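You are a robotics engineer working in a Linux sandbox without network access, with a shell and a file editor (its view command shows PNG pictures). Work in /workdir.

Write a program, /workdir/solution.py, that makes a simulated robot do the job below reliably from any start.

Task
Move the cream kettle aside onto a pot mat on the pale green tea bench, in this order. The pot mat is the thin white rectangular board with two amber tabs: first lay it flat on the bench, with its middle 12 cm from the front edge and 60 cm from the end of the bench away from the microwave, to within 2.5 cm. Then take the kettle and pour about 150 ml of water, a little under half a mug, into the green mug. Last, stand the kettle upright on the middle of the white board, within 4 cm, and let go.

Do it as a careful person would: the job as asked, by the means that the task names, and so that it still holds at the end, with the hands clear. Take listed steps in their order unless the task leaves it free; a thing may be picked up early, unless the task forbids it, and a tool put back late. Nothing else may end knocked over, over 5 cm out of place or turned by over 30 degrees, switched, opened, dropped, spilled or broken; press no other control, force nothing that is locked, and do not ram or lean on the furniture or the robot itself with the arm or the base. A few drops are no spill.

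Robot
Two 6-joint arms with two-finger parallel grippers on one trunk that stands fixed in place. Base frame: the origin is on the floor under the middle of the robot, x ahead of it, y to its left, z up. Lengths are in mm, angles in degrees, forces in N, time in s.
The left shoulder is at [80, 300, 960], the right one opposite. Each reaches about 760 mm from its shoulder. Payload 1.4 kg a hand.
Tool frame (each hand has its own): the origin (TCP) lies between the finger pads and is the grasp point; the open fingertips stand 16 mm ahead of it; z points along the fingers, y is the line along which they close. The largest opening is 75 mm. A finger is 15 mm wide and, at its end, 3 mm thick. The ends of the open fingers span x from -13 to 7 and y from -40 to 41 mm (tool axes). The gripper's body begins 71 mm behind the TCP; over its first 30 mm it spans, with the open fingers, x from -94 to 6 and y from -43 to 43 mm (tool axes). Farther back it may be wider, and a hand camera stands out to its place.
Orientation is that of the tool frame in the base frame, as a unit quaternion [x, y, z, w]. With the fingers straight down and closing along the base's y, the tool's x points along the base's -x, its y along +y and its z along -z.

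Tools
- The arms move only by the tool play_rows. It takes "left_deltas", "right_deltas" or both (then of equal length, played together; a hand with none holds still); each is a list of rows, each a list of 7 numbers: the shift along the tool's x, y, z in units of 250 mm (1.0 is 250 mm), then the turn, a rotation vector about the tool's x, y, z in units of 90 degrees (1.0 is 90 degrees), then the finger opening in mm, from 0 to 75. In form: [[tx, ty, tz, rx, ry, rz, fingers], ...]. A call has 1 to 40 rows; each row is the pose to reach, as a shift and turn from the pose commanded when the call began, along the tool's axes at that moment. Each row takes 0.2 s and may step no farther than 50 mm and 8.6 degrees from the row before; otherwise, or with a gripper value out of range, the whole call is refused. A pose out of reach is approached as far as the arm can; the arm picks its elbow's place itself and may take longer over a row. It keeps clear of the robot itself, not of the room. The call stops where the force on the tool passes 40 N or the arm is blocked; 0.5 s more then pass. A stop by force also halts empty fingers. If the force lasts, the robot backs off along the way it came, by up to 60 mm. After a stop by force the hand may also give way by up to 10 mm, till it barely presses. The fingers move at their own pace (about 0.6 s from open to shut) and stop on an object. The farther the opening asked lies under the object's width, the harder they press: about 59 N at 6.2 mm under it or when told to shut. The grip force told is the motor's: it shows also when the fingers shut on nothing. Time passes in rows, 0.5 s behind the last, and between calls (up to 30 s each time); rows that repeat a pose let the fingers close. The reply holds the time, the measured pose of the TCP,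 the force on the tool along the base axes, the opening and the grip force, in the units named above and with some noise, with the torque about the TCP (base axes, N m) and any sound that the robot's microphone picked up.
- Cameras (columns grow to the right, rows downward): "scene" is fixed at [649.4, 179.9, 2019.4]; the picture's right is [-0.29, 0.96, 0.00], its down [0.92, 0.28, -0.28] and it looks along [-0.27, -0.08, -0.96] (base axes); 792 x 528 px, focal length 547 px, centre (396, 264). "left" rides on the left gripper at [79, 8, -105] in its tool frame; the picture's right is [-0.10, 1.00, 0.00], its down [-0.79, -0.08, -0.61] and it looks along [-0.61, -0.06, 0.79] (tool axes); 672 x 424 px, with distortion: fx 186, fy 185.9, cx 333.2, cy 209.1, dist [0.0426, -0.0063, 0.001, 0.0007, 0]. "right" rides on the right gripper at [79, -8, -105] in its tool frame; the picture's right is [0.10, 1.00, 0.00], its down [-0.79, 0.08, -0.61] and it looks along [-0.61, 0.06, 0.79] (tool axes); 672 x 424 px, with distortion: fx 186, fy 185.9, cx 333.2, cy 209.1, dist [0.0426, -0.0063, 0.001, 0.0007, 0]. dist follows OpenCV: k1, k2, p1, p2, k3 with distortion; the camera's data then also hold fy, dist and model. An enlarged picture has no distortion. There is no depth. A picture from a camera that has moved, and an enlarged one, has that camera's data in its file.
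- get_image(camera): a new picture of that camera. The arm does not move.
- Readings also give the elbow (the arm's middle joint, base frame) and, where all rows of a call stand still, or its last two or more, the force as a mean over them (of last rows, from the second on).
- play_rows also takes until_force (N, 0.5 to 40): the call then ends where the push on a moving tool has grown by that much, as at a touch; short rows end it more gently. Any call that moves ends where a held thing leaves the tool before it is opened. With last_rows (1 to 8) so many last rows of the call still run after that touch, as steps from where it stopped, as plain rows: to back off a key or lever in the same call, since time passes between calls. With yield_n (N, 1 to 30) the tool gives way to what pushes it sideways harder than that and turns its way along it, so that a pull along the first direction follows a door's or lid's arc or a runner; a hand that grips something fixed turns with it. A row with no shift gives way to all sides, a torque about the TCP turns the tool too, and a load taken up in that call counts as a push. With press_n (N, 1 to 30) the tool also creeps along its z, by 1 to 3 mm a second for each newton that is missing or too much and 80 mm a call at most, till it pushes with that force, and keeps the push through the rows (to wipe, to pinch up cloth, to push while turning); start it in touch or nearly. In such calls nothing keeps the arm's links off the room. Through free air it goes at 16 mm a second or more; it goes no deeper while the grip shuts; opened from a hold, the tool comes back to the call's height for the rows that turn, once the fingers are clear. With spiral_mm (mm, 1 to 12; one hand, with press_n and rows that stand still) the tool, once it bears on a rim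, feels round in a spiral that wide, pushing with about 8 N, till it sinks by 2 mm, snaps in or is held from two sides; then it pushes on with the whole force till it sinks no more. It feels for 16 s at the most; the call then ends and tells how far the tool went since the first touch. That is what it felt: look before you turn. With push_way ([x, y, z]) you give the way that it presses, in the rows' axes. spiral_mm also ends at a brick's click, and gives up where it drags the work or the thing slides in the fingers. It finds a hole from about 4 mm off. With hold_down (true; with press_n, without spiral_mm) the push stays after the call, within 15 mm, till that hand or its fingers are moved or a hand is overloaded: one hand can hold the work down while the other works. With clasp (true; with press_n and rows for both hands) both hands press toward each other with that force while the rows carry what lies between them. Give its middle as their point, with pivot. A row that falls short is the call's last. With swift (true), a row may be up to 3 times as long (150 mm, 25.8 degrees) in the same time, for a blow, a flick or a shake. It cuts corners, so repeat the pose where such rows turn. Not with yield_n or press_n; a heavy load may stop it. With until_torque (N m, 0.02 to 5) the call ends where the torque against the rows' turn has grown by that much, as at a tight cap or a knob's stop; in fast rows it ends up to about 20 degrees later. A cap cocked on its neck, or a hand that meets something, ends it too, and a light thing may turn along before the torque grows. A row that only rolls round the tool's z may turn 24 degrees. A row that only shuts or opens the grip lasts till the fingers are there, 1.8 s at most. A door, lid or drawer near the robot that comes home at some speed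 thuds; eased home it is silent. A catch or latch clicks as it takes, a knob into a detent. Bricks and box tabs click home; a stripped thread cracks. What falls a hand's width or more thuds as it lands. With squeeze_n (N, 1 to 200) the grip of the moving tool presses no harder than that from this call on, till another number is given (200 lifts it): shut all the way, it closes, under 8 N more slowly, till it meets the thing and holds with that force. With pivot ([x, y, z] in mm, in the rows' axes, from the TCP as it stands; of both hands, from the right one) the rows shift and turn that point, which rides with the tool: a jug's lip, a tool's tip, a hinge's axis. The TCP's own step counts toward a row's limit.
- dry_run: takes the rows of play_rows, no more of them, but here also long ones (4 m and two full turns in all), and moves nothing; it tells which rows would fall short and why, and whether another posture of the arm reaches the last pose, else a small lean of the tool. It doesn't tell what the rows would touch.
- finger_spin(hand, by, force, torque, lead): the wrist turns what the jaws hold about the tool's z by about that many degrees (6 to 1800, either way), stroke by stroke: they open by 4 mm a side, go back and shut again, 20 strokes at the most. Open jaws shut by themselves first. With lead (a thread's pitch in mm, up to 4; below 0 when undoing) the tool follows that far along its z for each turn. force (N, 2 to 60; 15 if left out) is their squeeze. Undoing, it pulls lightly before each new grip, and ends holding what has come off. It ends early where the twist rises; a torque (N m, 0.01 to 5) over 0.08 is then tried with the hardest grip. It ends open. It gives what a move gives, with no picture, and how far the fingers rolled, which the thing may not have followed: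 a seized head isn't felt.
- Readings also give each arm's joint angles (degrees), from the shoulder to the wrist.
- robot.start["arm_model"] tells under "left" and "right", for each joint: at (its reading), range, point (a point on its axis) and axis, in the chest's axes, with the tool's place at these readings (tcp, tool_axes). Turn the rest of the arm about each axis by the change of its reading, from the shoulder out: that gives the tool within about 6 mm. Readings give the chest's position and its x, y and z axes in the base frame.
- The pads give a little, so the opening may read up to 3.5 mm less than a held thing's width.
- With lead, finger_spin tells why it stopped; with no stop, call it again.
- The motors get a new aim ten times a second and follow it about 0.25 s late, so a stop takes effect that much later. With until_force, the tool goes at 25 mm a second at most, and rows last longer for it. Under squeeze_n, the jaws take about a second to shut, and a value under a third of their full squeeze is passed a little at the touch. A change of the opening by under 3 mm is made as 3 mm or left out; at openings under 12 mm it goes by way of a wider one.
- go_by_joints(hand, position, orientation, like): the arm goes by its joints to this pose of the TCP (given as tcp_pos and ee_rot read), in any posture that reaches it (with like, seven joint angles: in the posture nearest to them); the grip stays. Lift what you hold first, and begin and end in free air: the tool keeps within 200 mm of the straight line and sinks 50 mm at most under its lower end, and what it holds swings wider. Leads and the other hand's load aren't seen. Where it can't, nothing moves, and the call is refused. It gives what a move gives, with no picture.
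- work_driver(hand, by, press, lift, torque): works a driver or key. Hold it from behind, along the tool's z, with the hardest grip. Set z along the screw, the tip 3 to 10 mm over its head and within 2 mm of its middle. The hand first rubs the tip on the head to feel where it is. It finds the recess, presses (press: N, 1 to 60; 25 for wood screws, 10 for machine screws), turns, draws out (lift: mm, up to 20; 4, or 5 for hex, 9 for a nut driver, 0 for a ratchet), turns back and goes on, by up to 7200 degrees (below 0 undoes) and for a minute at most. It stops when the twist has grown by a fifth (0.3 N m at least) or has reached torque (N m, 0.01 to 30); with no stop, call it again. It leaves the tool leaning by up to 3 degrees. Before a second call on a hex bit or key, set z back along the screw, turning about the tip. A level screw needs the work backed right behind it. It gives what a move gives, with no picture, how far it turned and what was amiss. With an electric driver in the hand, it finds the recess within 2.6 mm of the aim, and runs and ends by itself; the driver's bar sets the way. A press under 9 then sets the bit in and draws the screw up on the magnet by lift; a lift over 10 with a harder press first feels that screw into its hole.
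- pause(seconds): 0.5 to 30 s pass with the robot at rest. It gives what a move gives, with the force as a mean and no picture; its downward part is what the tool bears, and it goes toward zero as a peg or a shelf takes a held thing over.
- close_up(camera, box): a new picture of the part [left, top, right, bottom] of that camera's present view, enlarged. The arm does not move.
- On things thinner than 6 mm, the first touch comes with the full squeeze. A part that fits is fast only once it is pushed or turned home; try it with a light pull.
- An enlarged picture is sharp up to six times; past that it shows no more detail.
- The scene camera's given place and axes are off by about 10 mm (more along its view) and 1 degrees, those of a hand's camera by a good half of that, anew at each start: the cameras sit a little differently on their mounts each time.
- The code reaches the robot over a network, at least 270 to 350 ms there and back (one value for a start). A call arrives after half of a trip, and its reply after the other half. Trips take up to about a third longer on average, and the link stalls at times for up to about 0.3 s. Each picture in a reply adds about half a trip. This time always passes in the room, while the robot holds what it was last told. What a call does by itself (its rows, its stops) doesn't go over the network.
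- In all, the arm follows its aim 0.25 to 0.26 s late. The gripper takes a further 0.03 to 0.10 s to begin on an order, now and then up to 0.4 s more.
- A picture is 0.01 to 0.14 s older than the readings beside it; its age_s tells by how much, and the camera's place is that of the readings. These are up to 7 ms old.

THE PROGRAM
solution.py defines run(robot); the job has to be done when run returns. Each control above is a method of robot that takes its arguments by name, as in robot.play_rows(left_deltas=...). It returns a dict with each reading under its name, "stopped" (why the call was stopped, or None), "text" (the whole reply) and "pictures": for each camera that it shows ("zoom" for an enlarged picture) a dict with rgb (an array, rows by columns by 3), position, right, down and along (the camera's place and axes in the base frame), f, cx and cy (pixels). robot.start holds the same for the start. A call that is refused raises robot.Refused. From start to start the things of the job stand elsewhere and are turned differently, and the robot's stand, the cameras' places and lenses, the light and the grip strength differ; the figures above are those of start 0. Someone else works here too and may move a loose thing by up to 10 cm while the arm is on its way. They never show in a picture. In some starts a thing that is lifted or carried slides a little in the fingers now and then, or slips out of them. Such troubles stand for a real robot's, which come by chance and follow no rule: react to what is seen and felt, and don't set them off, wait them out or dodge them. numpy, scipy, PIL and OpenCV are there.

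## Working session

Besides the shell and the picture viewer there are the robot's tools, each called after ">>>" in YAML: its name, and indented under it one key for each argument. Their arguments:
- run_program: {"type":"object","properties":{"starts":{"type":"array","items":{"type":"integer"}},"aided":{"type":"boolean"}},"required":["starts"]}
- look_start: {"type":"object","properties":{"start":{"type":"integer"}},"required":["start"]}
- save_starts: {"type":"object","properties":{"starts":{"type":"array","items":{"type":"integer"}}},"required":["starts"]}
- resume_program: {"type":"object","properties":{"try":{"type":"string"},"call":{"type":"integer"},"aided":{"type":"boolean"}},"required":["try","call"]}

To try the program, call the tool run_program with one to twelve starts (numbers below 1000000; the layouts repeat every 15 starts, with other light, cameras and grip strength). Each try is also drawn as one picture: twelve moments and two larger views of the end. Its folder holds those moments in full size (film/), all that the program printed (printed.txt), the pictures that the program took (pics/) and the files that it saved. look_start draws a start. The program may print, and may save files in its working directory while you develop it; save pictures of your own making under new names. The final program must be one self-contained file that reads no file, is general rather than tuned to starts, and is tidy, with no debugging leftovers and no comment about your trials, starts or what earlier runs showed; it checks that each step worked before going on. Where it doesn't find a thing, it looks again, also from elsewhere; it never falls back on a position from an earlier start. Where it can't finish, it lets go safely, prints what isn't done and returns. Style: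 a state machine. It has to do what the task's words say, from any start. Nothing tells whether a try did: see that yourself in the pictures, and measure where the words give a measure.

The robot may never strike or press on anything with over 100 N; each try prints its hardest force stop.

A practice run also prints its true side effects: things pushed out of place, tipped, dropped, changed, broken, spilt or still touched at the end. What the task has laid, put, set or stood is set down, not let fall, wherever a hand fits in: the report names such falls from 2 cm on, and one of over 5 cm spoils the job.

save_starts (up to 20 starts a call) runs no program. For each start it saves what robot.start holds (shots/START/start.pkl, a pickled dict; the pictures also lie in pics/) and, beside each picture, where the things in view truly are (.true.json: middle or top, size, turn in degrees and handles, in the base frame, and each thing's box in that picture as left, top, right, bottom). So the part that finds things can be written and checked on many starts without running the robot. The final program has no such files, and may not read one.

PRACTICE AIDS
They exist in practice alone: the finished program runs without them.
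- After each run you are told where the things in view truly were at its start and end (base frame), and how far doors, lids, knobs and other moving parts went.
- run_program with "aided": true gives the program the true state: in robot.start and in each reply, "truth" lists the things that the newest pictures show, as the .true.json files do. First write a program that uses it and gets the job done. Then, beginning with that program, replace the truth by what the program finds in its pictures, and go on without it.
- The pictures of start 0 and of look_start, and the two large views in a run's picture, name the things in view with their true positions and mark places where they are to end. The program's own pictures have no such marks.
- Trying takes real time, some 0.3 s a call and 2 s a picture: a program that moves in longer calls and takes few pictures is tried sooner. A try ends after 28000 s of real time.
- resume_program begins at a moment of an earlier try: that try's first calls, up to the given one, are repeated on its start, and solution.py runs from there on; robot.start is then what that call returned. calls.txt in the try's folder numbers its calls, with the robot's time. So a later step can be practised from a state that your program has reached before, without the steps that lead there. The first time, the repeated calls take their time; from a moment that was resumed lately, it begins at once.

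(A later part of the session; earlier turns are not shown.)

```bash
cd /workdir; wc -l src/*.py; cat src/f_job.py
```

```text
  105 src/a_geom.py
  134 src/b_arm.py
  242 src/c_view.py
  184 src/d_things.py
   83 src/e_eyes.py
  521 src/f_job.py
 1269 total
TOP = 900.0                                            # height of the bench
MAT_GOAL = vec(120, 600, 0)                            # in the bench's frame
STEPS = LAY, POUR, STAND = "lay the mat", "pour the water", "stand the kettle on the mat"
FULL_WEIGHT, WATER_WEIGHT = 13.5, 1.5
WANTED_LEVEL = Mug.FLOOR + 150e3 / (np.pi * (Mug.BORE + 0.4) ** 2)
LEVEL_PER_DEGREE = 6.0                                 # the rise in the mug for each further degree of tilt
FIRST_TILT, LAST_TILT = 67.0, 102.0
OPENING, GRIP_DEPTH = 52, 22
LEAST_BEND = 50                                        # of the elbow: straighter than this, the arm is unsteady

# Joint angles of the right arm: out of the way, and looking down on the bench.
AWAY = vec(-20, -11, 94, 79, 100, -50)
LOOKOUTS = vec([54, -11, 94, 79, 131, -110], [46, -11, 90, 79, 131, -100], [54, -11, 90, 79, 112, -110])

# Stances of the kettle at the mug: its tilt, and how far the lip is held back, aside and up.
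WAITING = vec(52, 25, 65, 5)
ARRIVING = vec(52, 30, 60, 85)
ARCH = vec(-45, -5, 80)                                # how far long carries bulge, over the mug and clear of the toaster


def stance_pose(mug, bearing, stance):
    """The kettle's pose at the mug, with the lip as low as the rim and the bench allow."""
    angle, back, aside, up = stance
    height = max(Mug.LINING[1] + 22, 28 + Kettle.LIP[2] * np.cos(np.radians(angle))) + up
    axes = turn(Z, bearing) @ turn(X, -angle)
    return mug + turn(Z, bearing) @ vec(-aside, -back, height) - axes @ Kettle.LIP, axes


def hand_pose(kettle, back=0.0, aside=0.0, up=0.0):
    """The tool's pose at the handle: held back from it, and aside toward the kettle's body."""
    axes = turn(Z, -np.clip(yaw(kettle[1]) - 5, 0, 12)) @ HOLD_AXES          # keeps the wrist off the toaster
    return join(kettle, (Kettle.GRIP + (GRIP_DEPTH - back) * axes[:, 2] + vec(0, aside, up), axes))


def kettle_balls(pose):
    return pose[0] + vec(*[[x, y, z] for x, y in ((30, 0), (-30, 0), (0, 30), (0, -30)) for z in (35, 100, 170)]) @ pose[1].T


class Job:
    """The state machine. Each state is a method that gives the next state."""

    MOST_VISITS = {"survey": 9, "approach": 6, "grip": 12, "turn_kettle": 5, "line_up": 5, "aim": 40, "gauge": 30,
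                   "pour": 18, "lift": 6, "recover": 5, "check": 4}

    def __init__(self, robot):
        self.robot = robot
        self.left, self.right = Arm(robot, "left"), Arm(robot, "right")
        self.eyes = Eyes(robot, (self.left, self.right))
        self.visits = Counter()
        self.goal = self.mat = self.kettle = self.mug = self.load = None
        self.bearing = self.peak = self.level = 0.0
        self.viewpoint = None
        self.to_do = list(STEPS)

    def run(self):
        state = self.survey
        while state:
            name = state.__name__
            self.visits[name] += 1
            try:
                if self.visits[name] > self.MOST_VISITS.get(name, 9):
                    raise Trouble("it was tried too often")
                state = state()
            except (Trouble, self.robot.Refused, ValueError) as trouble:
                print(f"Step '{name}' failed: {trouble}.")
                state = None if name == "give_up" else self.remedy(trouble)
        print("Not done: " + "; ".join(self.to_do) + "." if self.to_do else "All done.")

    def remedy(self, trouble):
        if isinstance(trouble, Stopped) and self.load:
            return self.lift
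        return self.recover if isinstance(trouble, (Stopped, Lost)) else self.give_up

    def mark(self, step, done):
        self.to_do = [other for other in STEPS if (not done if other == step else other in self.to_do)]

    # The mat

    def survey(self):
        """Measure where the mat lies on the bench."""
        for lookout in LOOKOUTS:
            self.turn_right_arm(lookout)
            scene, hand = self.eyes.look("scene"), self.eyes.look("right")
            sought = Mat(upright((480, -120, TOP)), (20, 20, 15, 3, 3, 5))
            mat_marks = find_in_all((scene, hand), sought, (200, 360, 0), range(-90, 90, 10))
            if not mat_marks or mat_marks[-1].view is not hand:
                continue
            self.mat = level(mat_marks[0].thing, TOP)
            sightings = [(self.mat, marks) for marks in fuse([(self.mat, marks) for marks in mat_marks])]
            edges = find(hand, Bench(upright((350, -600, TOP)), (20, 20, 3, 1, 1, 3)), (120, 280, 0), range(-4, 5))
            if edges:
                break
        else:
            raise Trouble("the mat and the bench's end were not seen together")
        bench = level(edges.thing, TOP)
        sightings = [(marks.thing, marks) for marks in fuse(sightings + [(bench, edges)])]
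        fuse(sightings + [(bench, snap(scene, copy(bench), (8, 5, 3)))])
        self.eyes.learn("scene", scene)
        self.goal = bench.world(MAT_GOAL)
        laid = norm(self.goal - self.mat.pose[0]) < 10 + 2 * self.visits["slide_mat"]
        self.mark(LAY, laid)
        if not laid:
            return self.slide_mat
        self.turn_right_arm(AWAY)
        return self.hover if self.load else self.find_mug

    def slide_mat(self):
        """Put the shut fingers on the mat and, if it still lies under them, slide it to its place."""
        arm, axes = self.right, tool_axes(35, 55)
        arm.load_at, press = 16 * Z, min(6 + self.visits["slide_mat"], 11)

        def tip(place, height):
            return vec(*place[:2], TOP + Mat.THICK + height) - axes @ arm.load_at, axes

        shift = self.goal - self.mat.pose[0]
        shift *= 1 + 8 / norm(shift)                   # what the arm's give takes from it
        start = self.mat.pose[0] - X * np.clip(self.mat.pose[0][0] - self.goal[0] + 80, -20, 15)
        if not arm.swing(arm.solve(tip(start, 70), AWAY)):
            raise Trouble("the right arm does not get to the mat")
        down = arm.solve_way(fill_in([arm.aim, tip(start, 30)], 20, 5) + fill_in([tip(start, 30), tip(start, 0)], 10, 5))
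        touches = arm.follow(down + down[-1:] * 3, weights=np.r_[np.zeros(len(down)), -press * vec(0.3, 0.7, 1)])
        if touches and not self.mat_shift(self.eyes.look("scene")) > 25:
            end = arm.pose()[0] + shift
            corner = start + (shift * X if shift[0] < 0 else shift * Y)
            slides = arm.go(tip(corner, 0), tip(start + shift, 0), step=14)
            for _ in range(3):
                short = (end - arm.pose()[0]) * (1 - Z)
                slides = slides and 4 < norm(short) < 45 and arm.go(moved(arm.aim, short), step=6)
        arm.follow([arm.joints()] * 3, weights=-press * vec(0.7, 0.3, 0))
        arm.go(moved(arm.aim, 50 * Z), step=15)
        return self.survey

    def turn_right_arm(self, q):
        """Bring the right arm to these joint angles. It takes and leaves the viewpoint's shape well out to the right."""
        way = [q]
        if q is self.viewpoint:
            way.insert(0, np.r_[-10, q[1:]])
        elif self.viewpoint is not None:
            way, self.viewpoint = [np.r_[-10, self.viewpoint[1:]], AWAY, q], None
        elif not self.right.opening == 0:
            way.insert(0, AWAY)
        if not self.right.swing(*way, opening=0):
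            raise Trouble("the right arm was stopped")

    # Taking the kettle

    def hunt(self, thing, spread, turns=(0,)):
        """Seek a thing with the scene camera, then with the hands' cameras from several places."""
        for camera, q in (("scene", AWAY), ("left", AWAY), *(("right", q) for q in LOOKOUTS), ("scene", AWAY)):
            self.turn_right_arm(q)
            marks = find(self.eyes.look(camera), thing, spread, turns)
            if marks:
                self.turn_right_arm(AWAY)
                return marks
        return None

    def stand_off(self):
        """The tool's pose for a look at the handle: a new one with each try, and nearer where the elbow is short of room."""
        tries = (self.visits["find_kettle"] - 1) % 3
        back = np.interp(self.kettle[0][0], (480, 640), (140, 200))
        return hand_pose(self.kettle, back - 15 * tries, 25, 20 + 15 * tries)

    def find_kettle(self):
        """Find the kettle, and hold the open hand before its handle."""
        marks = self.hunt(Kettle(upright((580, 120, TOP + 12)), (20, 20, 4, 0.7, 0.7, 5)), (200, 280, 0), range(-72, 46, 9))
        if not marks:
            raise Trouble("the kettle was not found")
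        self.kettle = upright(marks.thing.pose[0], yaw(marks.thing.pose[1]))
        way = [self.stand_off()]
        if self.left.aim[1][2, 2] < -0.7:
            way[:0] = (vec(330, 260, 1080), tool_axes(-10, 65)), (vec(420, way[0][0][1] + 70, 1130), tool_axes(-20, 30))
        self.move(*way, opening=OPENING)
        return self.find_mug if self.mug is None else self.approach

    def find_mug(self):
        """Find the mug. The left arm may hide it, so there is another try once that arm has gone to the kettle."""
        marks = self.hunt(Mug(upright((480, 280, TOP)), (20, 20, 12, 1, 1, 0)), (200, 280, 0))
        if marks:
            self.mug = level(marks.thing, TOP).pose[0]
        elif self.kettle:
            raise Trouble("the mug was not found")
        return self.approach if self.kettle else self.find_kettle

    def move(self, *poses, **options):
        if not self.left.go(*poses, **options):
            raise Stopped("the left arm was stopped")

    def see_kettle(self, spread):
        """Bring the kettle's pose up to date with the left hand's camera. Tells whether it was there."""
        marks = find(self.eyes.look("left"), Kettle(self.kettle, (15, 15, 15, 3, 3, 3)), np.full(3, spread), step=5, tries=8)
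        if marks:
            self.kettle = marks.thing.pose
        return marks is not None

    def close_in(self, back, aside):
        self.move(hand_pose(self.kettle, back, aside), step=14)
        self.left.settle(within=3 + back / 25)

    def step_back(self):
        """The hand's camera does not show the kettle where it was."""
        self.move(self.stand_off())
        return self.find_kettle

    def approach(self):
        """Bring the fingers up to the handle in stages, with a look before each."""
        for spread, back, aside in ((40, 110, 15), (15, 50, 10)):
            if not self.see_kettle(spread):
                return self.step_back
            self.close_in(back, aside)
        return self.grip

    def turn_kettle(self):
        """Draw the handle nearer with the fingertips, turning the kettle where it stands."""
        place, axes = self.kettle
        angles = np.linspace(0, max(yaw(axes), 0) + 14, 8)
        arc = [hand_pose((place, turn(Z, -angle) @ axes), GRIP_DEPTH, 4, 6) for angle in angles]
        self.move(arc[0], step=14)
        self.left.hold(4, opening=0)
        if self.holds_handle():
            self.move(*arc[1:])
            self.kettle = place, turn(Z, -angles[-1]) @ axes
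        self.left.hold(3, opening=OPENING)
        self.close_in(50, 10)
        return self.grip

    def holds_handle(self):
        return 15 < self.left.read("finger_gap") < 28

    def grip(self):
        """Shut the fingers round the handle, and see that it sits deep between them."""
        if not self.see_kettle(15):
            return self.step_back
        if self.left.solve(hand_pose(self.kettle), self.left.q)[2] < LEAST_BEND or yaw(self.kettle[1]) > 9:
            return self.turn_kettle
        self.close_in(0, 6)
        self.left.hold(5, opening=0)
        if self.holds_handle() and self.see_kettle(10):
            depth, _, height = join(undo(self.kettle), self.left.pose())[0] - Kettle.GRIP
            if depth > 4 and -20 < height < 10:
                self.load = Load(self.left, self.kettle)
                self.peak = max(self.peak - 4, 0)
                return self.lift
        self.let_go()
        return self.find_kettle

    def carry(self, poses, weights=None, lean=25):
        """Move the kettle through these poses, one a row."""
        arm = self.left
        arrived = arm.follow(arm.solve_way([self.load.tool_for(pose) for pose in poses], lean), weights)
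        if arm.read("finger_gap") < 12 or "left the tool" in (arm.reply["stopped"] or ""):
            raise Lost("the kettle slipped out")
        if not arrived:
            raise Stopped("the left arm was stopped with the kettle")

    def carry_to(self, *poses):
        self.carry(fill_in([self.load.aim(), *poses], 16, 3))

    def arch(self, start, end, rows):
        """Poses of the kettle on a long carry. The joints turn evenly, which keeps the elbow from swinging out."""
        first, last = (self.left.solve(self.load.tool_for(pose), self.left.q) for pose in (start, end))
        return [moved(self.load.kettle_at(self.left.chain(first + share * (last - first))[0]), np.sin(np.pi * share) * ARCH)
                for share in np.arange(1, rows + 1) / rows]

    def lift(self):
        """Take up the weight, lift the kettle straight off, and bring it to the mug without a halt where the arm sags most."""
        self.turn_right_arm(AWAY)
        self.choose_bearing()
        place, axes = start = self.load.pose()
        off, over, clear = ((place + vec(-back, 0, up), turn(Z, -angle) @ axes)
                            for back, up, angle in ((0, 40, 4), (0, 68, 10), (10, 95, 16)))
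        way = [start] * 3 + fill_in([start, off], 5.1, 5) + fill_in([off, over, clear], 15, 5)
        way += self.arch(clear, self.at_mug(ARRIVING), 24)
        self.carry(way, np.minimum(self.weight(), self.left.weight + 2 * np.arange(1, len(way) + 1)))
        return self.line_up if POUR in self.to_do else self.bring_back

    def weight(self):
        return FULL_WEIGHT - WATER_WEIGHT * (POUR not in self.to_do)

    # Pouring

    def at_mug(self, stance):
        return stance_pose(self.mug, self.bearing, stance)

    def joints_at_mug(self, stance):
        return self.left.solve(self.load.tool_for(self.at_mug(stance)), vec(0, -20, 120, 0, 40, 60))

    def choose_bearing(self):
        """Pour toward the bearing at which the hand lies nearly along the wrist's softest axis, so that it sags least."""
        for self.bearing in range(-20, -90, -2):
            if self.joints_at_mug(WAITING)[4] < 22:
                break

    def choose_viewpoint(self):
        """Joint angles of the right arm from which its camera sees into the mug, clear of the kettle and the left arm."""
        stances = ARRIVING, WAITING, (62, 5, 0, 0), (92, 5, 0, 0)
        obstacles = np.vstack([part for stance in stances
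                               for part in (kettle_balls(self.at_mug(stance)), self.left.balls(self.joints_at_mug(stance)))])
        sights = np.r_[[self.mug + 65 * Z], kettle_balls(self.at_mug(WAITING))[[1, 2, 8]]]
        on_hand = join(undo(self.right.pose()), self.eyes.look("right").pose)

        def cost(q):
            balls, camera = self.right.balls(q), join(self.right.chain(q)[0], on_hand)
            rays = (sights - camera[0]) @ camera[1]
            u, v = rays[:, :2].T / np.maximum(rays[:, 2], 1)
            unseen = np.maximum(0, np.abs(u) - (1.25, 1.4, 1.4, 1.4)) + np.maximum(0, np.abs(v) - 0.8)
            behind_fingers = np.clip(np.minimum(np.minimum(0.35 + 0.85 * v, 0.75) - np.abs(u - 0.05), v + 0.2), 0, 1)
            x, y, z = turn(Z, -self.bearing) @ (camera[0] - self.mug - Mug.LINING[1] * Z)
            steep, aside = np.degrees([np.arctan2(z, np.hypot(x, y)), np.arctan2(x, -y)])
            too_near = max(0, 150 - cdist(balls, obstacles).min()) + max(0, TOP + 270 - balls[4:, 2].min())
            merit = min(steep, 58) + 0.25 * min(aside, 80) - 0.01 * norm((x, y, z))
            return too_near + 60 * np.sum(unseen + behind_fingers) - merit

        bounds = (10, 90), (0, 100), (20, 120), (-80, 80), (15, 165), (-110, 110)
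        return differential_evolution(cost, bounds, popsize=10, maxiter=60, seed=self.visits["line_up"], polish=False).x

    def raised(self):
        """The kettle's pose, brought straight up to the height of its high stance at the mug."""
        start = self.load.aim()
        return moved(start, (self.at_mug(ARRIVING)[0] - start[0]) * Z)

    def line_up(self):
        """Hold the kettle high beside the mug, and bring the right hand's camera over them."""
        self.turn_right_arm(AWAY)
        self.choose_bearing()
        self.carry_to(self.raised(), self.at_mug(ARRIVING))
        self.left.settle(within=6)
        self.viewpoint = self.choose_viewpoint()
        self.turn_right_arm(self.viewpoint)
        self.eyes.look("right")
        return self.aim

    def see_load(self, views, others=()):
        """Correct the held kettle's pose by these views, jointly with sightings of other things in them."""
        kettle = Kettle(self.load.pose(), (20, 20, 20, 4, 4, 4))
        kettle_marks = find_in_all(views, kettle, (36, 36, 24))
        if kettle_marks:
            fuse([(kettle, marks) for marks in kettle_marks] + list(others))
            self.load.correct(kettle.pose)
        return kettle_marks

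    def aim(self):
        """See the kettle and the mug together, and bring the kettle to wait beside the mug."""
        before = self.load.pose()
        middles = self.mug + 30 * Z, before[0] + before[1] @ Kettle.MIDDLE
        views = [self.eyes.zoom(camera, middles, 140) for camera in ("scene", "right")]
        for view in views:
            view.screens.append(Kettle(before, np.zeros(6)))
        sought = Mug(upright(self.mug), (20, 20, 12, 2, 2, 0))
        mug_marks = find_in_all(views, sought, (120, 120, 0))
        if not mug_marks:
            return self.line_up
        for view in views:
            view.screens.pop()
        mug = level(mug_marks[0].thing, TOP)
        kettle_marks = self.see_load(views, [(mug, marks) for marks in mug_marks])
        strayed, self.mug = norm(mug.pose[0] - self.mug), mug.pose[0]
        if self.peak:
            self.peak += min(tilt(self.load.pose()[1]) - tilt(before[1]), 2)
        if not kettle_marks:
            return self.find_load
        if self.load.askew():
            return self.bring_back
        if strayed > 40 or not {marks.view for marks in mug_marks} & {marks.view for marks in kettle_marks}:
            return self.line_up
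        distance, angle = apart(self.load.aim(), self.at_mug(WAITING))
        if distance > 15 or angle > 5:
            self.carry_to(self.at_mug(WAITING))
            return self.aim
        return self.gauge

    def seek_load(self):
        """Seek the held kettle in all the ways that it can turn in the fingers."""
        kettle = Kettle(self.load.pose(), (15, 15, 15, 5, 5, 5))
        for camera in ("scene", "left"):
            marks = find(self.eyes.look(camera), kettle, (32, 32, 32), turns=range(-70, 31, 10), tips=range(-20, 51, 10),
                         pivot=Kettle.GRIP, step=8, tries=12)
            if marks:
                self.load.correct(marks.thing.pose)
                return

    def find_load(self):
        """The kettle is not where the hand should have it: clear the view, and look for it."""
        self.turn_right_arm(AWAY)
        self.seek_load()
        return self.bring_back if self.load.askew() else self.line_up

    def gauge(self):
        """Read the level in the mug."""
        lines = []
        for camera in ("right", "scene"):
            view = self.eyes.zoom(camera, self.mug + 60 * Z, 75)
            view.screens.append(Kettle(self.load.pose(), np.zeros(6)))
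            marks = find(view, Mug(upright(self.mug), (25, 25, 25, 3, 3, 0)), (40, 40, 0), step=5)
            steps = water_line(view, marks.thing) if marks else np.full(len(Mug.LEVELS), np.nan)
            if np.isfinite(steps[np.abs(Mug.LEVELS - WANTED_LEVEL + 3) < 12]).all():
                lines.append(Mug.LEVELS[np.nanargmax(steps)] if np.nanmax(steps) > 0.04 else 0.0)
                if lines[-1]:
                    break
        if not lines or max(lines) < self.level - 5:
            return self.line_up
        self.level = max(lines)
        if self.level < WANTED_LEVEL - 2.5:
            return self.pour
        self.mark(POUR, True)
        return self.bring_back

    def pour(self):
        """Tip the kettle over the mug for a moment, a little farther than the last time."""
        farther = np.clip(0.85 * (WANTED_LEVEL - self.level) / LEVEL_PER_DEGREE - 0.15, 0, 3.7)
        self.peak = self.peak + farther if self.peak else FIRST_TILT
        if self.peak > LAST_TILT:
            raise Trouble("no more water comes")
        angles = np.maximum(self.peak - vec(9, 9, 0, 0, 14, 14), WAITING[0])
        keys = np.array([WAITING, *[(angle, 5, 0, 0) for angle in angles], WAITING])
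        rows = np.cumsum([0, 7, 1, 5, 8, 3, 1, 7])
        stances = np.array([np.interp(np.arange(rows[-1] + 1), rows, column) for column in keys.T]).T
        self.carry([self.at_mug(stance) for stance in stances], lean=3)
        return self.aim

    # Setting down

    def bring_back(self):
        """Take the right arm away, and see that the mat is still in its place."""
        self.turn_right_arm(AWAY)
        if self.mat_shift(self.eyes.look("scene"), self.load.pose()) < 15 and LAY not in self.to_do:
            return self.hover
        self.carry_to(self.raised())
        return self.survey

    def mat_shift(self, view, *kettles):
        """How far from its last place the view shows the mat, beside a kettle at that pose. NaN where it does not show it."""
        view.screens += [Kettle(pose, np.zeros(6)) for pose in kettles]
        sought = Mat(self.mat.pose, (15, 15, 0, 0, 0, 4))
        found = [find(view, sought, (spread, spread, 0), turns) for spread, turns in ((12, (0,)), (120, (-10, 0, 10)))]
        best = max(filter(None, found), key=Marks.quality, default=None)
        return norm(best.thing.pose[0] - self.mat.pose[0]) if best else np.nan

    def landing(self):
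        """The kettle's poses as it first touches the mat and as it stands there: off the middle, if only to change the grip."""
        arm, twist = self.left, self.load.twist()
        off_middle = vec(-25, 46, 0) if POUR in self.to_do else -4 * X
        place, axes = upright(self.mat.pose[0] + off_middle, 0.8 * yaw(twist) - 10)
        beyond_wrist = max(0, 1 - 18 / max(tilt(twist), 1)) * rotvec(turn(Z, -yaw(twist)) @ twist)
        q = arm.solve(self.load.tool_for((place, axes @ from_rotvec(beyond_wrist))), arm.q)
        held = self.load.kettle_at(arm.chain(q)[0])[1]
        axes = turn(Z, yaw(held))
        edge = -Kettle.FOOT[2] * heading(np.degrees(np.arctan2(held[2, 1], held[2, 0])))
        return (place + (axes - held) @ edge, held), (place, axes)

    def hover(self):
        """Hold the kettle just over the mat, and look at the two."""
        (place, axes), _ = self.landing()
        way = fill_in([self.load.aim(), self.raised()], 18, 3)
        way += self.arch(way[-1], (place + vec(-30, 0, 65 + 30 * self.load.askew()), turn(Z, 10) @ axes), 30)
        self.carry(way, np.linspace(self.left.weight, self.weight(), len(way)), lean=45)
        view = self.eyes.zoom("scene", place + 100 * Z, 210)
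        marks = find(view, Kettle(self.load.pose(), (20, 20, 5, 4, 4, 4)), (36, 36, 0), tips=(0, 9), pivot=Kettle.GRIP)
        if marks:
            self.load.correct(marks.thing.pose)
        else:
            self.seek_load()
        if self.mat_shift(view, self.load.pose()) > 15:
            self.mark(LAY, False)
            return self.lift
        return self.set_down

    def set_down(self):
        """Lower the kettle, hand its weight over to the mat, and let go. If it lands on its edge, the hand follows it down."""
        arm, (touch, standing) = self.left, self.landing()
        way = fill_in([self.load.aim(), moved(touch, 32 * Z)], 8, 2) + fill_in([moved(touch, 32 * Z), touch], 5, 2)
        shares = np.linspace(0, 1, 12 + int(tilt(touch[1]) / 3))
        grips = [self.load.tool_for(between(touch, standing, share))[0] for share in shares]
        weights = arm.weight * np.r_[np.ones(len(way)), 1 - shares]
        with suppress(Stopped):
            self.carry(way + [moved(touch, grip - grips[0]) for grip in grips], weights, lean=45)
        if abs(arm.pose()[0][2] - grips[-1][2]) > 50:
            raise Stopped("the kettle does not rest on the mat")
        self.let_go()
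        return self.find_kettle if POUR in self.to_do else self.check

    def let_go(self):
        """Relax the arm where it is, open the fingers and draw them off the handle on the level."""
        arm, self.load = self.left, None
        arm.trim = np.zeros(6)
        arm.follow([arm.joints()] * 3, np.zeros(3))
        place, axes = arm.pose()
        place = place + 5 * axes[:, 1]
        arm.go((place, axes), opening=OPENING, rest=4)
        facing = turn(Z, yaw(axes @ HOLD_AXES.T))
        self.move(*[(place + facing @ vec(-back, 0, up), facing @ HOLD_AXES) for back, up in ((70, 0), (130, 40))], step=14)

    def check(self):
        """See that the kettle stands upright on the middle of the mat, and the mat in its place."""
        sought = Kettle(upright(self.mat.pose[0] + Mat.THICK * Z), (20, 20, 4, 2, 2, 5))
        marks = self.hunt(sought, (120, 120, 0), range(-70, 31, 10))
        if not marks:
            return self.find_kettle
        kettle = marks.thing.pose
        self.mark(LAY, not self.mat_shift(self.eyes.frames["scene"], kettle) > 15)
        self.mark(STAND, norm((kettle[0] - self.mat.pose[0])[:2]) < 32 and tilt(kettle[1]) < 8)
        return self.find_kettle if self.to_do else None

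    # Mishaps

    def recover(self):
        """The kettle has slipped out, or the hand has met something: back off and begin anew."""
        self.let_go()
        return self.find_kettle if POUR in self.to_do else self.check

    def give_up(self):
        """Stand the kettle down if it is in the air, and take the hands away."""
        self.turn_right_arm(AWAY)
        if self.load and self.left.weight:
            self.hover()
            self.set_down()
        elif self.load or self.kettle and apart(self.left.pose(), hand_pose(self.kettle))[0] < 120:
            self.let_go()


def run(robot):
    Job(robot).run()
```

```bash
cd /workdir; cat src/a_geom.py src/b_arm.py
```

```text
"""Lay the pot mat in its place, pour 150 ml from the kettle into the green mug, and stand the kettle on the mat.

The right hand slides the mat, and then serves as a camera. The left hand takes the kettle by its handle from the
side, and tips it over the mug in short pours, between which the water's level is read. Things are found by fitting
their outlines to the edges in the pictures. Lengths are in mm, angles in degrees and forces in N.
"""

from collections import Counter
from contextlib import suppress
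from copy import copy
from dataclasses import dataclass, replace

import cv2
import numpy as np
from scipy import ndimage
from scipy.optimize import differential_evolution
from scipy.spatial.distance import cdist
from scipy.spatial.transform import Rotation

X, Y, Z = np.eye(3)


class Trouble(Exception):
    """A step that cannot be finished."""


class Lost(Trouble):
    """The kettle has left the fingers."""


class Stopped(Trouble):
    """The left arm has met something."""


def vec(*values):
    return np.array(values, float)


def norm(v):
    return float(np.linalg.norm(v))


def turn(axis, degrees):
    return cv2.Rodrigues(np.asarray(axis, float) * np.radians(degrees))[0]


def rotvec(R):
    return np.degrees(cv2.Rodrigues(R)[0].ravel())


def from_rotvec(degrees):
    return turn(degrees, 1.0)


def heading(degrees):
    return vec(np.cos(np.radians(degrees)), np.sin(np.radians(degrees)), 0)


def tool_axes(azimuth, pitch, roll=0.0):
    """Fingers toward the azimuth and pitched down; level, the camera is below them."""
    return turn(Z, azimuth) @ turn(Y, pitch + 90) @ turn(Z, roll)


def yaw(R):
    return np.degrees(np.arctan2(R[1, 0] - R[0, 1], R[0, 0] + R[1, 1]))


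def tilt(R):
    return np.degrees(np.arccos(np.clip(R[2, 2], -1, 1)))


def upright(place, degrees=0.0):
    return np.array(place, float), turn(Z, degrees)


def join(a, b):
    """Pose b, given in the frame of pose a. A pose is a place and a matrix of axes."""
    return a[0] + a[1] @ b[0], a[1] @ b[1]


def undo(a):
    return -a[1].T @ a[0], a[1].T


def moved(a, shift):
    return a[0] + shift, a[1]


def apart(a, b):
    """The distance and the angle between two poses."""
    return norm(b[0] - a[0]), norm(rotvec(b[1] @ a[1].T))


def between(a, b, share):
    """The pose at that share of the way from pose a to pose b."""
    return a[0] + (b[0] - a[0]) * share, from_rotvec(rotvec(b[1] @ a[1].T) * share) @ a[1]


def fill_in(poses, step, angle):
    """The way along the poses after the first, in even steps of at most that size."""
    way = []
    for a, b in zip(poses, poses[1:]):
        count = int(np.ceil(max(*np.divide(apart(a, b), (step, angle)), 1)))
        way += [between(a, b, i / count) for i in range(1, count + 1)]
    return way
class Arm:
    """One arm. Its joints are soft, so each aim is led by what load and friction take."""

    STIFFNESS = np.radians([80, 80, 80, 10, 10, 10])   # N m a degree
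    FRICTION = vec(0.3, 0.7, 0.7, 0.7, 0.6, 0.5)       # degrees that a joint trails
    RESERVE = vec(0, 0, 15, 6, 0, 0)                   # degrees of the range that are kept for the lead
    USED = [0, 1, 3, 4, 5, 6]                          # the readings that belong to real joints
    HAND = vec([0, 0, -25], [-55, 0, -100], [55, 0, -105])

    def __init__(self, robot, side):
        self.robot, self.side, self.reply = robot, side, robot.start
        model, chest = robot.start["arm_model"][side], vec(*robot.start["chest position"])
        self.zero = np.array(model["at"])[self.USED]
        self.stops = np.array(model["range"])[self.USED] + [1.0, -1.0]
        self.limits = self.stops + np.outer(self.RESERVE, [1, -1])
        self.points = np.array(model["point"])[self.USED] + chest
        self.axes = np.array([np.array(model["axis"][i]) / norm(model["axis"][i]) for i in self.USED])
        self.tool = np.array(model["tcp"]) + chest, Rotation.from_matrix(np.array(model["tool_axes"]).T).as_matrix()
        self.opening = 75.0
        self.weight, self.load_at = 0.0, np.zeros(3)
        self.start_afresh()

    def start_afresh(self):
        """Take the measured pose as the commanded one, as the robot does after a stop."""
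        self.command = self.pose()
        self.aim = self.pose()
        self.q = self.joints()
        self.drag, self.trim = np.zeros(6), np.zeros(6)

    def read(self, name):
        return np.array(self.reply[f"{self.side}_{name}"], float)

    def pose(self):
        return self.read("tcp_pos"), Rotation.from_quat(self.read("ee_rot")).as_matrix()

    def joints(self):
        return self.read("joint angles")[self.USED]

    def chain(self, q):
        """The tool's pose, and a point on each joint's axis with that axis."""
        R, t, points, axes = np.eye(3), np.zeros(3), [], []
        for point, axis, angle in zip(self.points, self.axes, q - self.zero):
            points.append(R @ point + t)
            axes.append(R @ axis)
            R = R @ turn(axis, angle)
            t = points[-1] - R @ point
        return (R @ self.tool[0] + t, R @ self.tool[1]), np.array(points), np.array(axes)

    def balls(self, q):
        """The middles of balls of 50 mm radius that fill the arm and its hand."""
        (p, R), points, _ = self.chain(q)
        upper_arm, forearm = np.linspace(points[1], points[2], 4), np.linspace(points[2], points[3], 4)
        return np.vstack([upper_arm, forearm, points[4:], p + self.HAND @ R.T])

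    def solve(self, pose, q):
        """Joint angles near q for the pose. Where a joint is at its limit, the place goes before the axes."""
        for _ in range(40):
            (p, R), points, axes = self.chain(q)
            miss = np.r_[pose[0] - p, 50 * np.radians(rotvec(pose[1] @ R.T))]
            J = np.c_[np.cross(axes, p - points), 50 * axes]
            for _ in range(2):
                change = np.degrees(np.linalg.solve(J @ J.T + 9 * np.eye(6), J @ miss))
                J[np.where(change < 0, q <= self.limits[:, 0], q >= self.limits[:, 1])] = 0
            largest = np.abs(change).max()
            if largest < 0.01:
                break
            q = np.clip(q + change * min(1, 15 / largest), *self.limits.T)
        return q

    def sag(self, q, weight):
        """How far each joint gives under the load."""
        (p, R), points, axes = self.chain(q)
        return np.cross(axes, p + R @ self.load_at - points)[:, 2] * -weight / 1000 / self.STIFFNESS

    def solve_way(self, poses, lean=3):
        """Joint angles for each of the poses, from which the tool may lean by that many degrees."""
        q, way = self.q, []
        for pose in poses:
            q = self.solve(pose, q)
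            distance, angle = apart(self.chain(q)[0], pose)
            if distance > 10 or angle > lean:
                raise Trouble(f"the {self.side} arm does not reach {np.round(pose[0])}")
            way.append(q)
        return way

    def go(self, *poses, step=25, angle=5, **options):
        """Move along straight lines through the poses."""
        return self.follow(self.solve_way(fill_in([self.aim, *poses], step, angle), lean=25), **options)

    def swing(self, *targets, **options):
        """Move joint by joint through these sets of joint angles."""
        way = [self.q]
        for q in targets:
            way += list(np.linspace(way[-1], q, int(np.ceil(np.abs(q - way[-1]).max() / 6)) + 1)[1:])
        return len(way) == 1 or self.follow(way[1:], **options)

    def follow(self, way, weights=None, opening=None, rest=0, **options):
        """Move through joint angles, one set a row. Tells whether it got to the end."""
        if opening is not None:
            self.opening = float(opening)
        weights = np.full(len(way), self.weight) if weights is None else weights
        aims = [self.command]
        for q, weight in zip(way, weights):
            self.drag = np.clip(self.drag + 3 * (q - self.q), -self.FRICTION, self.FRICTION)
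            self.q, self.weight = q, weight
            led = q - self.sag(q, weight) + self.drag + self.trim
            aims.append(self.chain(np.clip(led, *self.stops.T))[0])
        self.aim = self.chain(self.q)[0]
        rows = fill_in(aims, 48, 8.2) + aims[-1:] * rest
        return all(self.play(rows[i:i + 40], **options) for i in range(0, len(rows), 40))

    def play(self, poses, **options):
        p, R = self.command
        rows = [[*(R.T @ (a - p) / 250), *(rotvec(R.T @ B) / 90), self.opening] for a, B in poses]
        self.reply = self.robot.play_rows(**{f"{self.side}_deltas": np.array(rows).tolist()}, **options)
        self.command = poses[-1]
        if self.reply["stopped"] or "out of reach" in self.reply["text"]:
            self.start_afresh()
            return False
        return True

    def hold(self, rows, **options):
        return self.follow([self.q], rest=rows - 1, **options)

    def settle(self, within=2.5, rounds=3):
        """Work off what the readings still differ from the aim."""
        for _ in range(rounds):
            distance, angle = apart(self.pose(), self.aim)
            if distance < within and angle < 0.4 * within:
                break
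            short = self.q - self.joints()
            self.drag = np.clip(self.drag + 2 * short, -self.FRICTION, self.FRICTION)
            self.trim = self.trim + 0.7 * short
            self.hold(1)
```

```bash
cd /workdir; cat src/c_view.py
```

```text
# Colour contrasts: weights on log red, green and blue that are higher inside an outline.
ANY = vec(0, 0, 0)
DARK = vec(-1, -1, -1) / 3
GREEN = vec(-0.5, 1, -0.5)
WHITE = -DARK - GREEN
AMBER = vec(0.7, 0, -0.7)
BLUE = vec(-0.8, -0.2, 1)


class Placed:
    """Something whose pose is guessed, to within the doubt (mm along and degrees about x, y, z)."""

    MIDDLE = np.zeros(3)
    LEAST_QUALITY = 0.47

    def __init__(self, pose, doubt):
        self.pose = self.guess = pose
        self.doubt = np.array(doubt, float)

    def local(self, points):
        return (points - self.pose[0]) @ self.pose[1]

    def world(self, points):
        return points @ self.pose[1].T + self.pose[0]

    def strayed(self):
        return np.r_[self.pose[0] - self.guess[0], rotvec(self.pose[1] @ self.guess[1].T)]

    def shift(self, change):
        self.pose = self.pose[0] + change[:3], from_rotvec(change[3:]) @ self.pose[1]


class View(Placed):
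    """A picture with its camera, and the solids that may hide things from it."""

    def __init__(self, picture, doubt, screens=()):
        axes = Rotation.from_matrix(np.c_[picture["right"], picture["down"], picture["along"]]).as_matrix()
        super().__init__((np.array(picture["position"], float), axes), np.repeat(doubt, 3))
        self.tone = np.log(picture["rgb"].astype(np.float32) + 15)
        self.size = np.array(self.tone.shape[1::-1])
        self.focal = vec(picture["f"], picture.get("fy", picture["f"]))
        self.centre = vec(picture["cx"], picture["cy"]) - 0.5
        self.lens = np.array(picture.get("dist", np.zeros(5)), float)
        self.screens, self.soft = list(screens), {}

    def project(self, points):
        p = self.local(points)
        depth = np.maximum(p[..., 2], 1e-3)
        x, y = np.clip(p[..., 0] / depth, -2.2, 2.2), np.clip(p[..., 1] / depth, -2.2, 2.2)
        k1, k2, p1, p2, _ = self.lens
        r2 = np.minimum(x * x + y * y, 5)
        radial = 1 + k1 * r2 + k2 * r2 * r2
        bent = [x * radial + 2 * p1 * x * y + p2 * (r2 + 2 * x * x), y * radial + 2 * p2 * x * y + p1 * (r2 + 2 * y * y)]
        return np.where(p[..., 2:] > 20, np.stack(bent, -1) * self.focal + self.centre, -1e4)

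    def inside(self, pixels, border=3):
        return np.all((pixels >= border) & (pixels < self.size - border), axis=-1)

    def slope(self, points):
        """Pixels moved for each mm that the points move along x, y and z."""
        return np.stack([self.project(points + axis) for axis in (X, Y, Z)], -1) - self.project(points)[..., None]

    def hidden(self, points, thing):
        """Which of the points lie behind a screen or behind the thing itself."""
        hidden = np.zeros(len(points), bool)
        for solid in self.screens + [thing] * isinstance(thing, (Kettle, Mug)):
            starts = solid.local(points)
            rays = solid.local(self.pose[0]) - starts
            length = np.linalg.norm(rays, axis=1, keepdims=True)
            nearest = ((solid.MIDDLE - starts) * rays).sum(axis=1, keepdims=True) / length
            shares = np.clip(nearest + np.arange(-140, 141, 5), 3, length - 20) / length
            hidden |= solid.holds(starts[:, None] + shares[..., None] * rays[:, None]).any(axis=1)
        return hidden

    def trace(self, thing):
        """The part of the thing's outline in sight: points, pixels, outward normals, pixels a mm, contrasts."""
        points, along, outward, contrast = thing.outline(thing.local(self.pose[0]))
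        places = thing.world(points)
        pixels, slope = self.project(places), self.slope(places) @ thing.pose[1]
        tangent = np.einsum("nij,nj->ni", slope, along)
        normals = tangent[:, ::-1] * [1, -1] / (np.linalg.norm(tangent, axis=1, keepdims=True) + 1e-9)
        normals *= np.sign(np.einsum("ni,nij,nj->n", normals, slope, outward))[:, None]
        scale = np.linalg.norm(np.einsum("ni,nij->nj", normals, slope), axis=1)
        seen = self.inside(pixels) & (np.linalg.norm(tangent, axis=1) > 0.25 * scale) & (scale > 0)
        seen[seen] = ~self.hidden(places[seen], thing)
        return points[seen], pixels[seen], normals[seen], scale[seen], contrast[seen]

    def marks(self, thing, reach):
        """Where the picture has an edge within that many mm of each point of the thing's outline."""
        points, pixels, normals, scale, contrast = self.trace(thing)
        if len(points) < 20:
            return None
        pitch = np.maximum(0.5, scale * reach / 16)[:, None]
        offsets = np.arange(-22, 23) * pitch
        across = pixels[:, None] + offsets[..., None] * normals[:, None]
        aside = (normals[:, ::-1] * [1, -1] * np.maximum(1, 0.8 * scale)[:, None])[:, None]
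        profile = np.mean([sample(self.tone, across + k * aside) for k in (-1.5, -0.5, 0.5, 1.5)], axis=0)
        rise = edge_height(-4.5 * ndimage.gaussian_filter1d(profile, 1.5, axis=1, order=1), contrast[:, None])
        width = np.maximum(2, scale * reach)[:, None]
        merit = np.sqrt(np.maximum(rise, 0)) * np.maximum(0, 1 - 0.5 * (offsets / width) ** 2)
        crest = np.c_[np.zeros((len(rise), 1), bool), (rise[:, 1:-1] >= rise[:, :-2]) & (rise[:, 1:-1] > rise[:, 2:])]
        best = np.argmax(merit[:, :-1] * crest, axis=1)
        rows = np.arange(len(best))
        before, top, after = (rise[rows, best + k] for k in (-1, 0, 1))
        summit = np.clip((before - after) / (2 * (before - 2 * top + after) - 1e-9), -0.5, 0.5)
        found = offsets[rows, best] + pitch[:, 0] * summit
        trust = np.where(best > 0, top ** 2 / (top ** 2 + 0.07 ** 2), 0)
        return Marks(self, thing, points, pixels + found[:, None] * normals, normals, np.maximum(0.5, 0.6 * scale), trust)

    def softened(self, sigma):
        if sigma not in self.soft:
            self.soft[sigma] = cv2.GaussianBlur(self.tone, (0, 0), sigma)
        return self.soft[sigma]

    def likely_shifts(self, thing, shifts, blur):
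        """For each shift of the thing, how well its outline lies on the picture's edges."""
        points, _, normals, scale, contrast = self.trace(thing)
        if len(points) < 20:
            return np.zeros(len(shifts))
        keep = slice(None, None, len(points) // 90 + 1)
        sigma = max(1.0, np.round(2 * blur * np.median(scale)) / 2)
        soft, reach = self.softened(sigma), sigma * normals[keep]
        pixels = self.project(thing.world(points[keep]) + shifts[:, None])
        across = sample(soft, pixels - reach) - sample(soft, pixels + reach)
        along = sample(soft, pixels - reach[:, ::-1] * [1, -1]) - sample(soft, pixels + reach[:, ::-1] * [1, -1])
        rise = edge_height(across, contrast[keep])
        merit = rise / (np.abs(rise) + 2 * np.abs(edge_height(along, contrast[keep])) + 0.08)
        return (merit * self.inside(pixels)).mean(axis=1) * len(points) / (len(points) + 20)


def sample(image, pixels):
    return cv2.remap(image, pixels.astype(np.float32), None, cv2.INTER_LINEAR, borderMode=cv2.BORDER_REPLICATE)


def edge_height(step, contrast):
    return np.where(contrast.any(axis=-1), (step * contrast).sum(axis=-1), np.linalg.norm(step, axis=-1) / 2)


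@dataclass
class Marks:
    """Edge points of a picture that belong to points of a thing."""

    view: View
    thing: Placed
    points: np.ndarray
    pixels: np.ndarray
    normals: np.ndarray
    noise: np.ndarray
    trust: np.ndarray

    def misses(self):
        return ((self.view.project(self.thing.world(self.points)) - self.pixels) * self.normals).sum(axis=1) / self.noise

    def agreement(self):
        return self.trust / (1 + (self.misses() / 2.5) ** 4)

    def quality(self):
        return self.agreement().sum() / (len(self.points) + 20)


def adjust(all_marks, movers, slack):
    """One least-squares step of the movers toward the marks. Misses far beyond the slack count little."""
    doubts = np.concatenate([mover.doubt for mover in movers])
    matrix = np.eye(len(doubts))
    pull = np.concatenate([mover.strayed() for mover in movers]) / (doubts + 1e-9) * (doubts > 0)
    for marks in all_marks:
        places, misses = marks.thing.world(marks.points), marks.misses()
        slope = np.einsum("ni,nij->nj", marks.normals, marks.view.slope(places)) / marks.noise[:, None]
        J = np.hstack([((mover is marks.thing) - (mover is marks.view))
                       * np.c_[slope, np.radians(np.cross(places - mover.pose[0], slope))] for mover in movers]) * doubts
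        weights = 0.3 * marks.trust / (1 + (misses / slack) ** 2) ** 2
        matrix += (J.T * weights) @ J
        pull += (J.T * weights) @ misses
    for mover, change in zip(movers, (-np.linalg.solve(matrix, pull) * doubts).reshape(-1, 6)):
        mover.shift(change)


def snap(view, thing, reaches=(12, 9, 6, 4, 3, 3)):
    """Draw the thing onto the picture's edges. Gives the last marks."""
    marks = None
    for reach in reaches:
        marks = view.marks(thing, reach)
        if marks is None:
            return None
        for _ in range(2):
            adjust([marks], [thing], slack=reach)
    return marks


def lattice(spread, step):
    """Offsets that fill the spread along x, y and z, at most a step apart."""
    counts = np.ceil(np.maximum(spread, 0) / step).astype(int)
    return np.stack(np.meshgrid(*[step * np.arange(-n, n + 1.0) for n in counts]), -1).reshape(-1, 3)


def find(view, thing, spread, turns=(0,), tips=(0,), pivot=0 * Z, step=6, tries=5):
    """Marks of a copy of the thing, or None. It is sought within that spread, turned about its z and tipped about its y."""
    swings = [turn(Y, tip) @ turn(Z, degrees) for degrees in turns for tip in tips]
    poses = [join(thing.pose, (pivot - swing @ pivot, swing)) for swing in swings]
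    thing, near, leads = copy(thing), lattice(np.minimum(spread, 40), step), []
    for cell in lattice(np.subtract(spread, 40), 80):
        for pose in poses:
            thing.pose = moved(pose, cell)
            merits = view.likely_shifts(thing, near, 0.7 * step)
            leads.append(np.c_[thing.pose[0] + near, np.tile(rotvec(pose[1] @ poses[0][1].T), (len(near), 1)), merits])
    leads, found = np.vstack(leads), []
    for _ in range(tries):
        lead = leads[leads[:, 6].argmax()].copy()
        leads[np.linalg.norm(leads[:, :6] - lead[:6], axis=1) < 2.2 * step, 6] = -1
        thing = copy(thing)
        thing.pose = thing.guess = lead[:3], from_rotvec(lead[3:6]) @ poses[0][1]
        found.append(snap(view, thing))
    best = max(filter(None, found), key=Marks.quality, default=None)
    return best if best and best.quality() > thing.LEAST_QUALITY else None


def fuse(sightings):
    """Move things and cameras till all the sightings, pairs of a thing and marks of it, agree. Gives new marks."""
    all_marks = [replace(marks, thing=thing, trust=marks.agreement()) for thing, marks in sightings if marks]
    movers = list({id(mover): mover for marks in all_marks for mover in (marks.thing, marks.view)}.values())
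    for slack in (1e3, 1e3, 1e3, 10):
        adjust(all_marks, movers, slack)
    all_marks = [marks.view.marks(marks.thing, 3) or marks for marks in all_marks]
    for slack in (3, 3):
        adjust(all_marks, movers, slack)
    return all_marks


def find_in_all(views, thing, spread, turns=(0,)):
    """Marks of the thing from each view that shows it. The first find narrows the search."""
    found = []
    for view in views:
        marks = find(view, thing, spread, turns)
        if marks:
            found.append(marks)
            thing, spread, turns = marks.thing, np.minimum(spread, 60), (0,) if len(turns) == 1 else (-5, 0, 5)
    return found


def level(thing, height):
    """The same thing standing level at that height, free to slide and turn."""
    return type(thing)(upright((*thing.pose[0][:2], height), yaw(thing.pose[1])), (60, 60, 0, 0, 0, 10))
```

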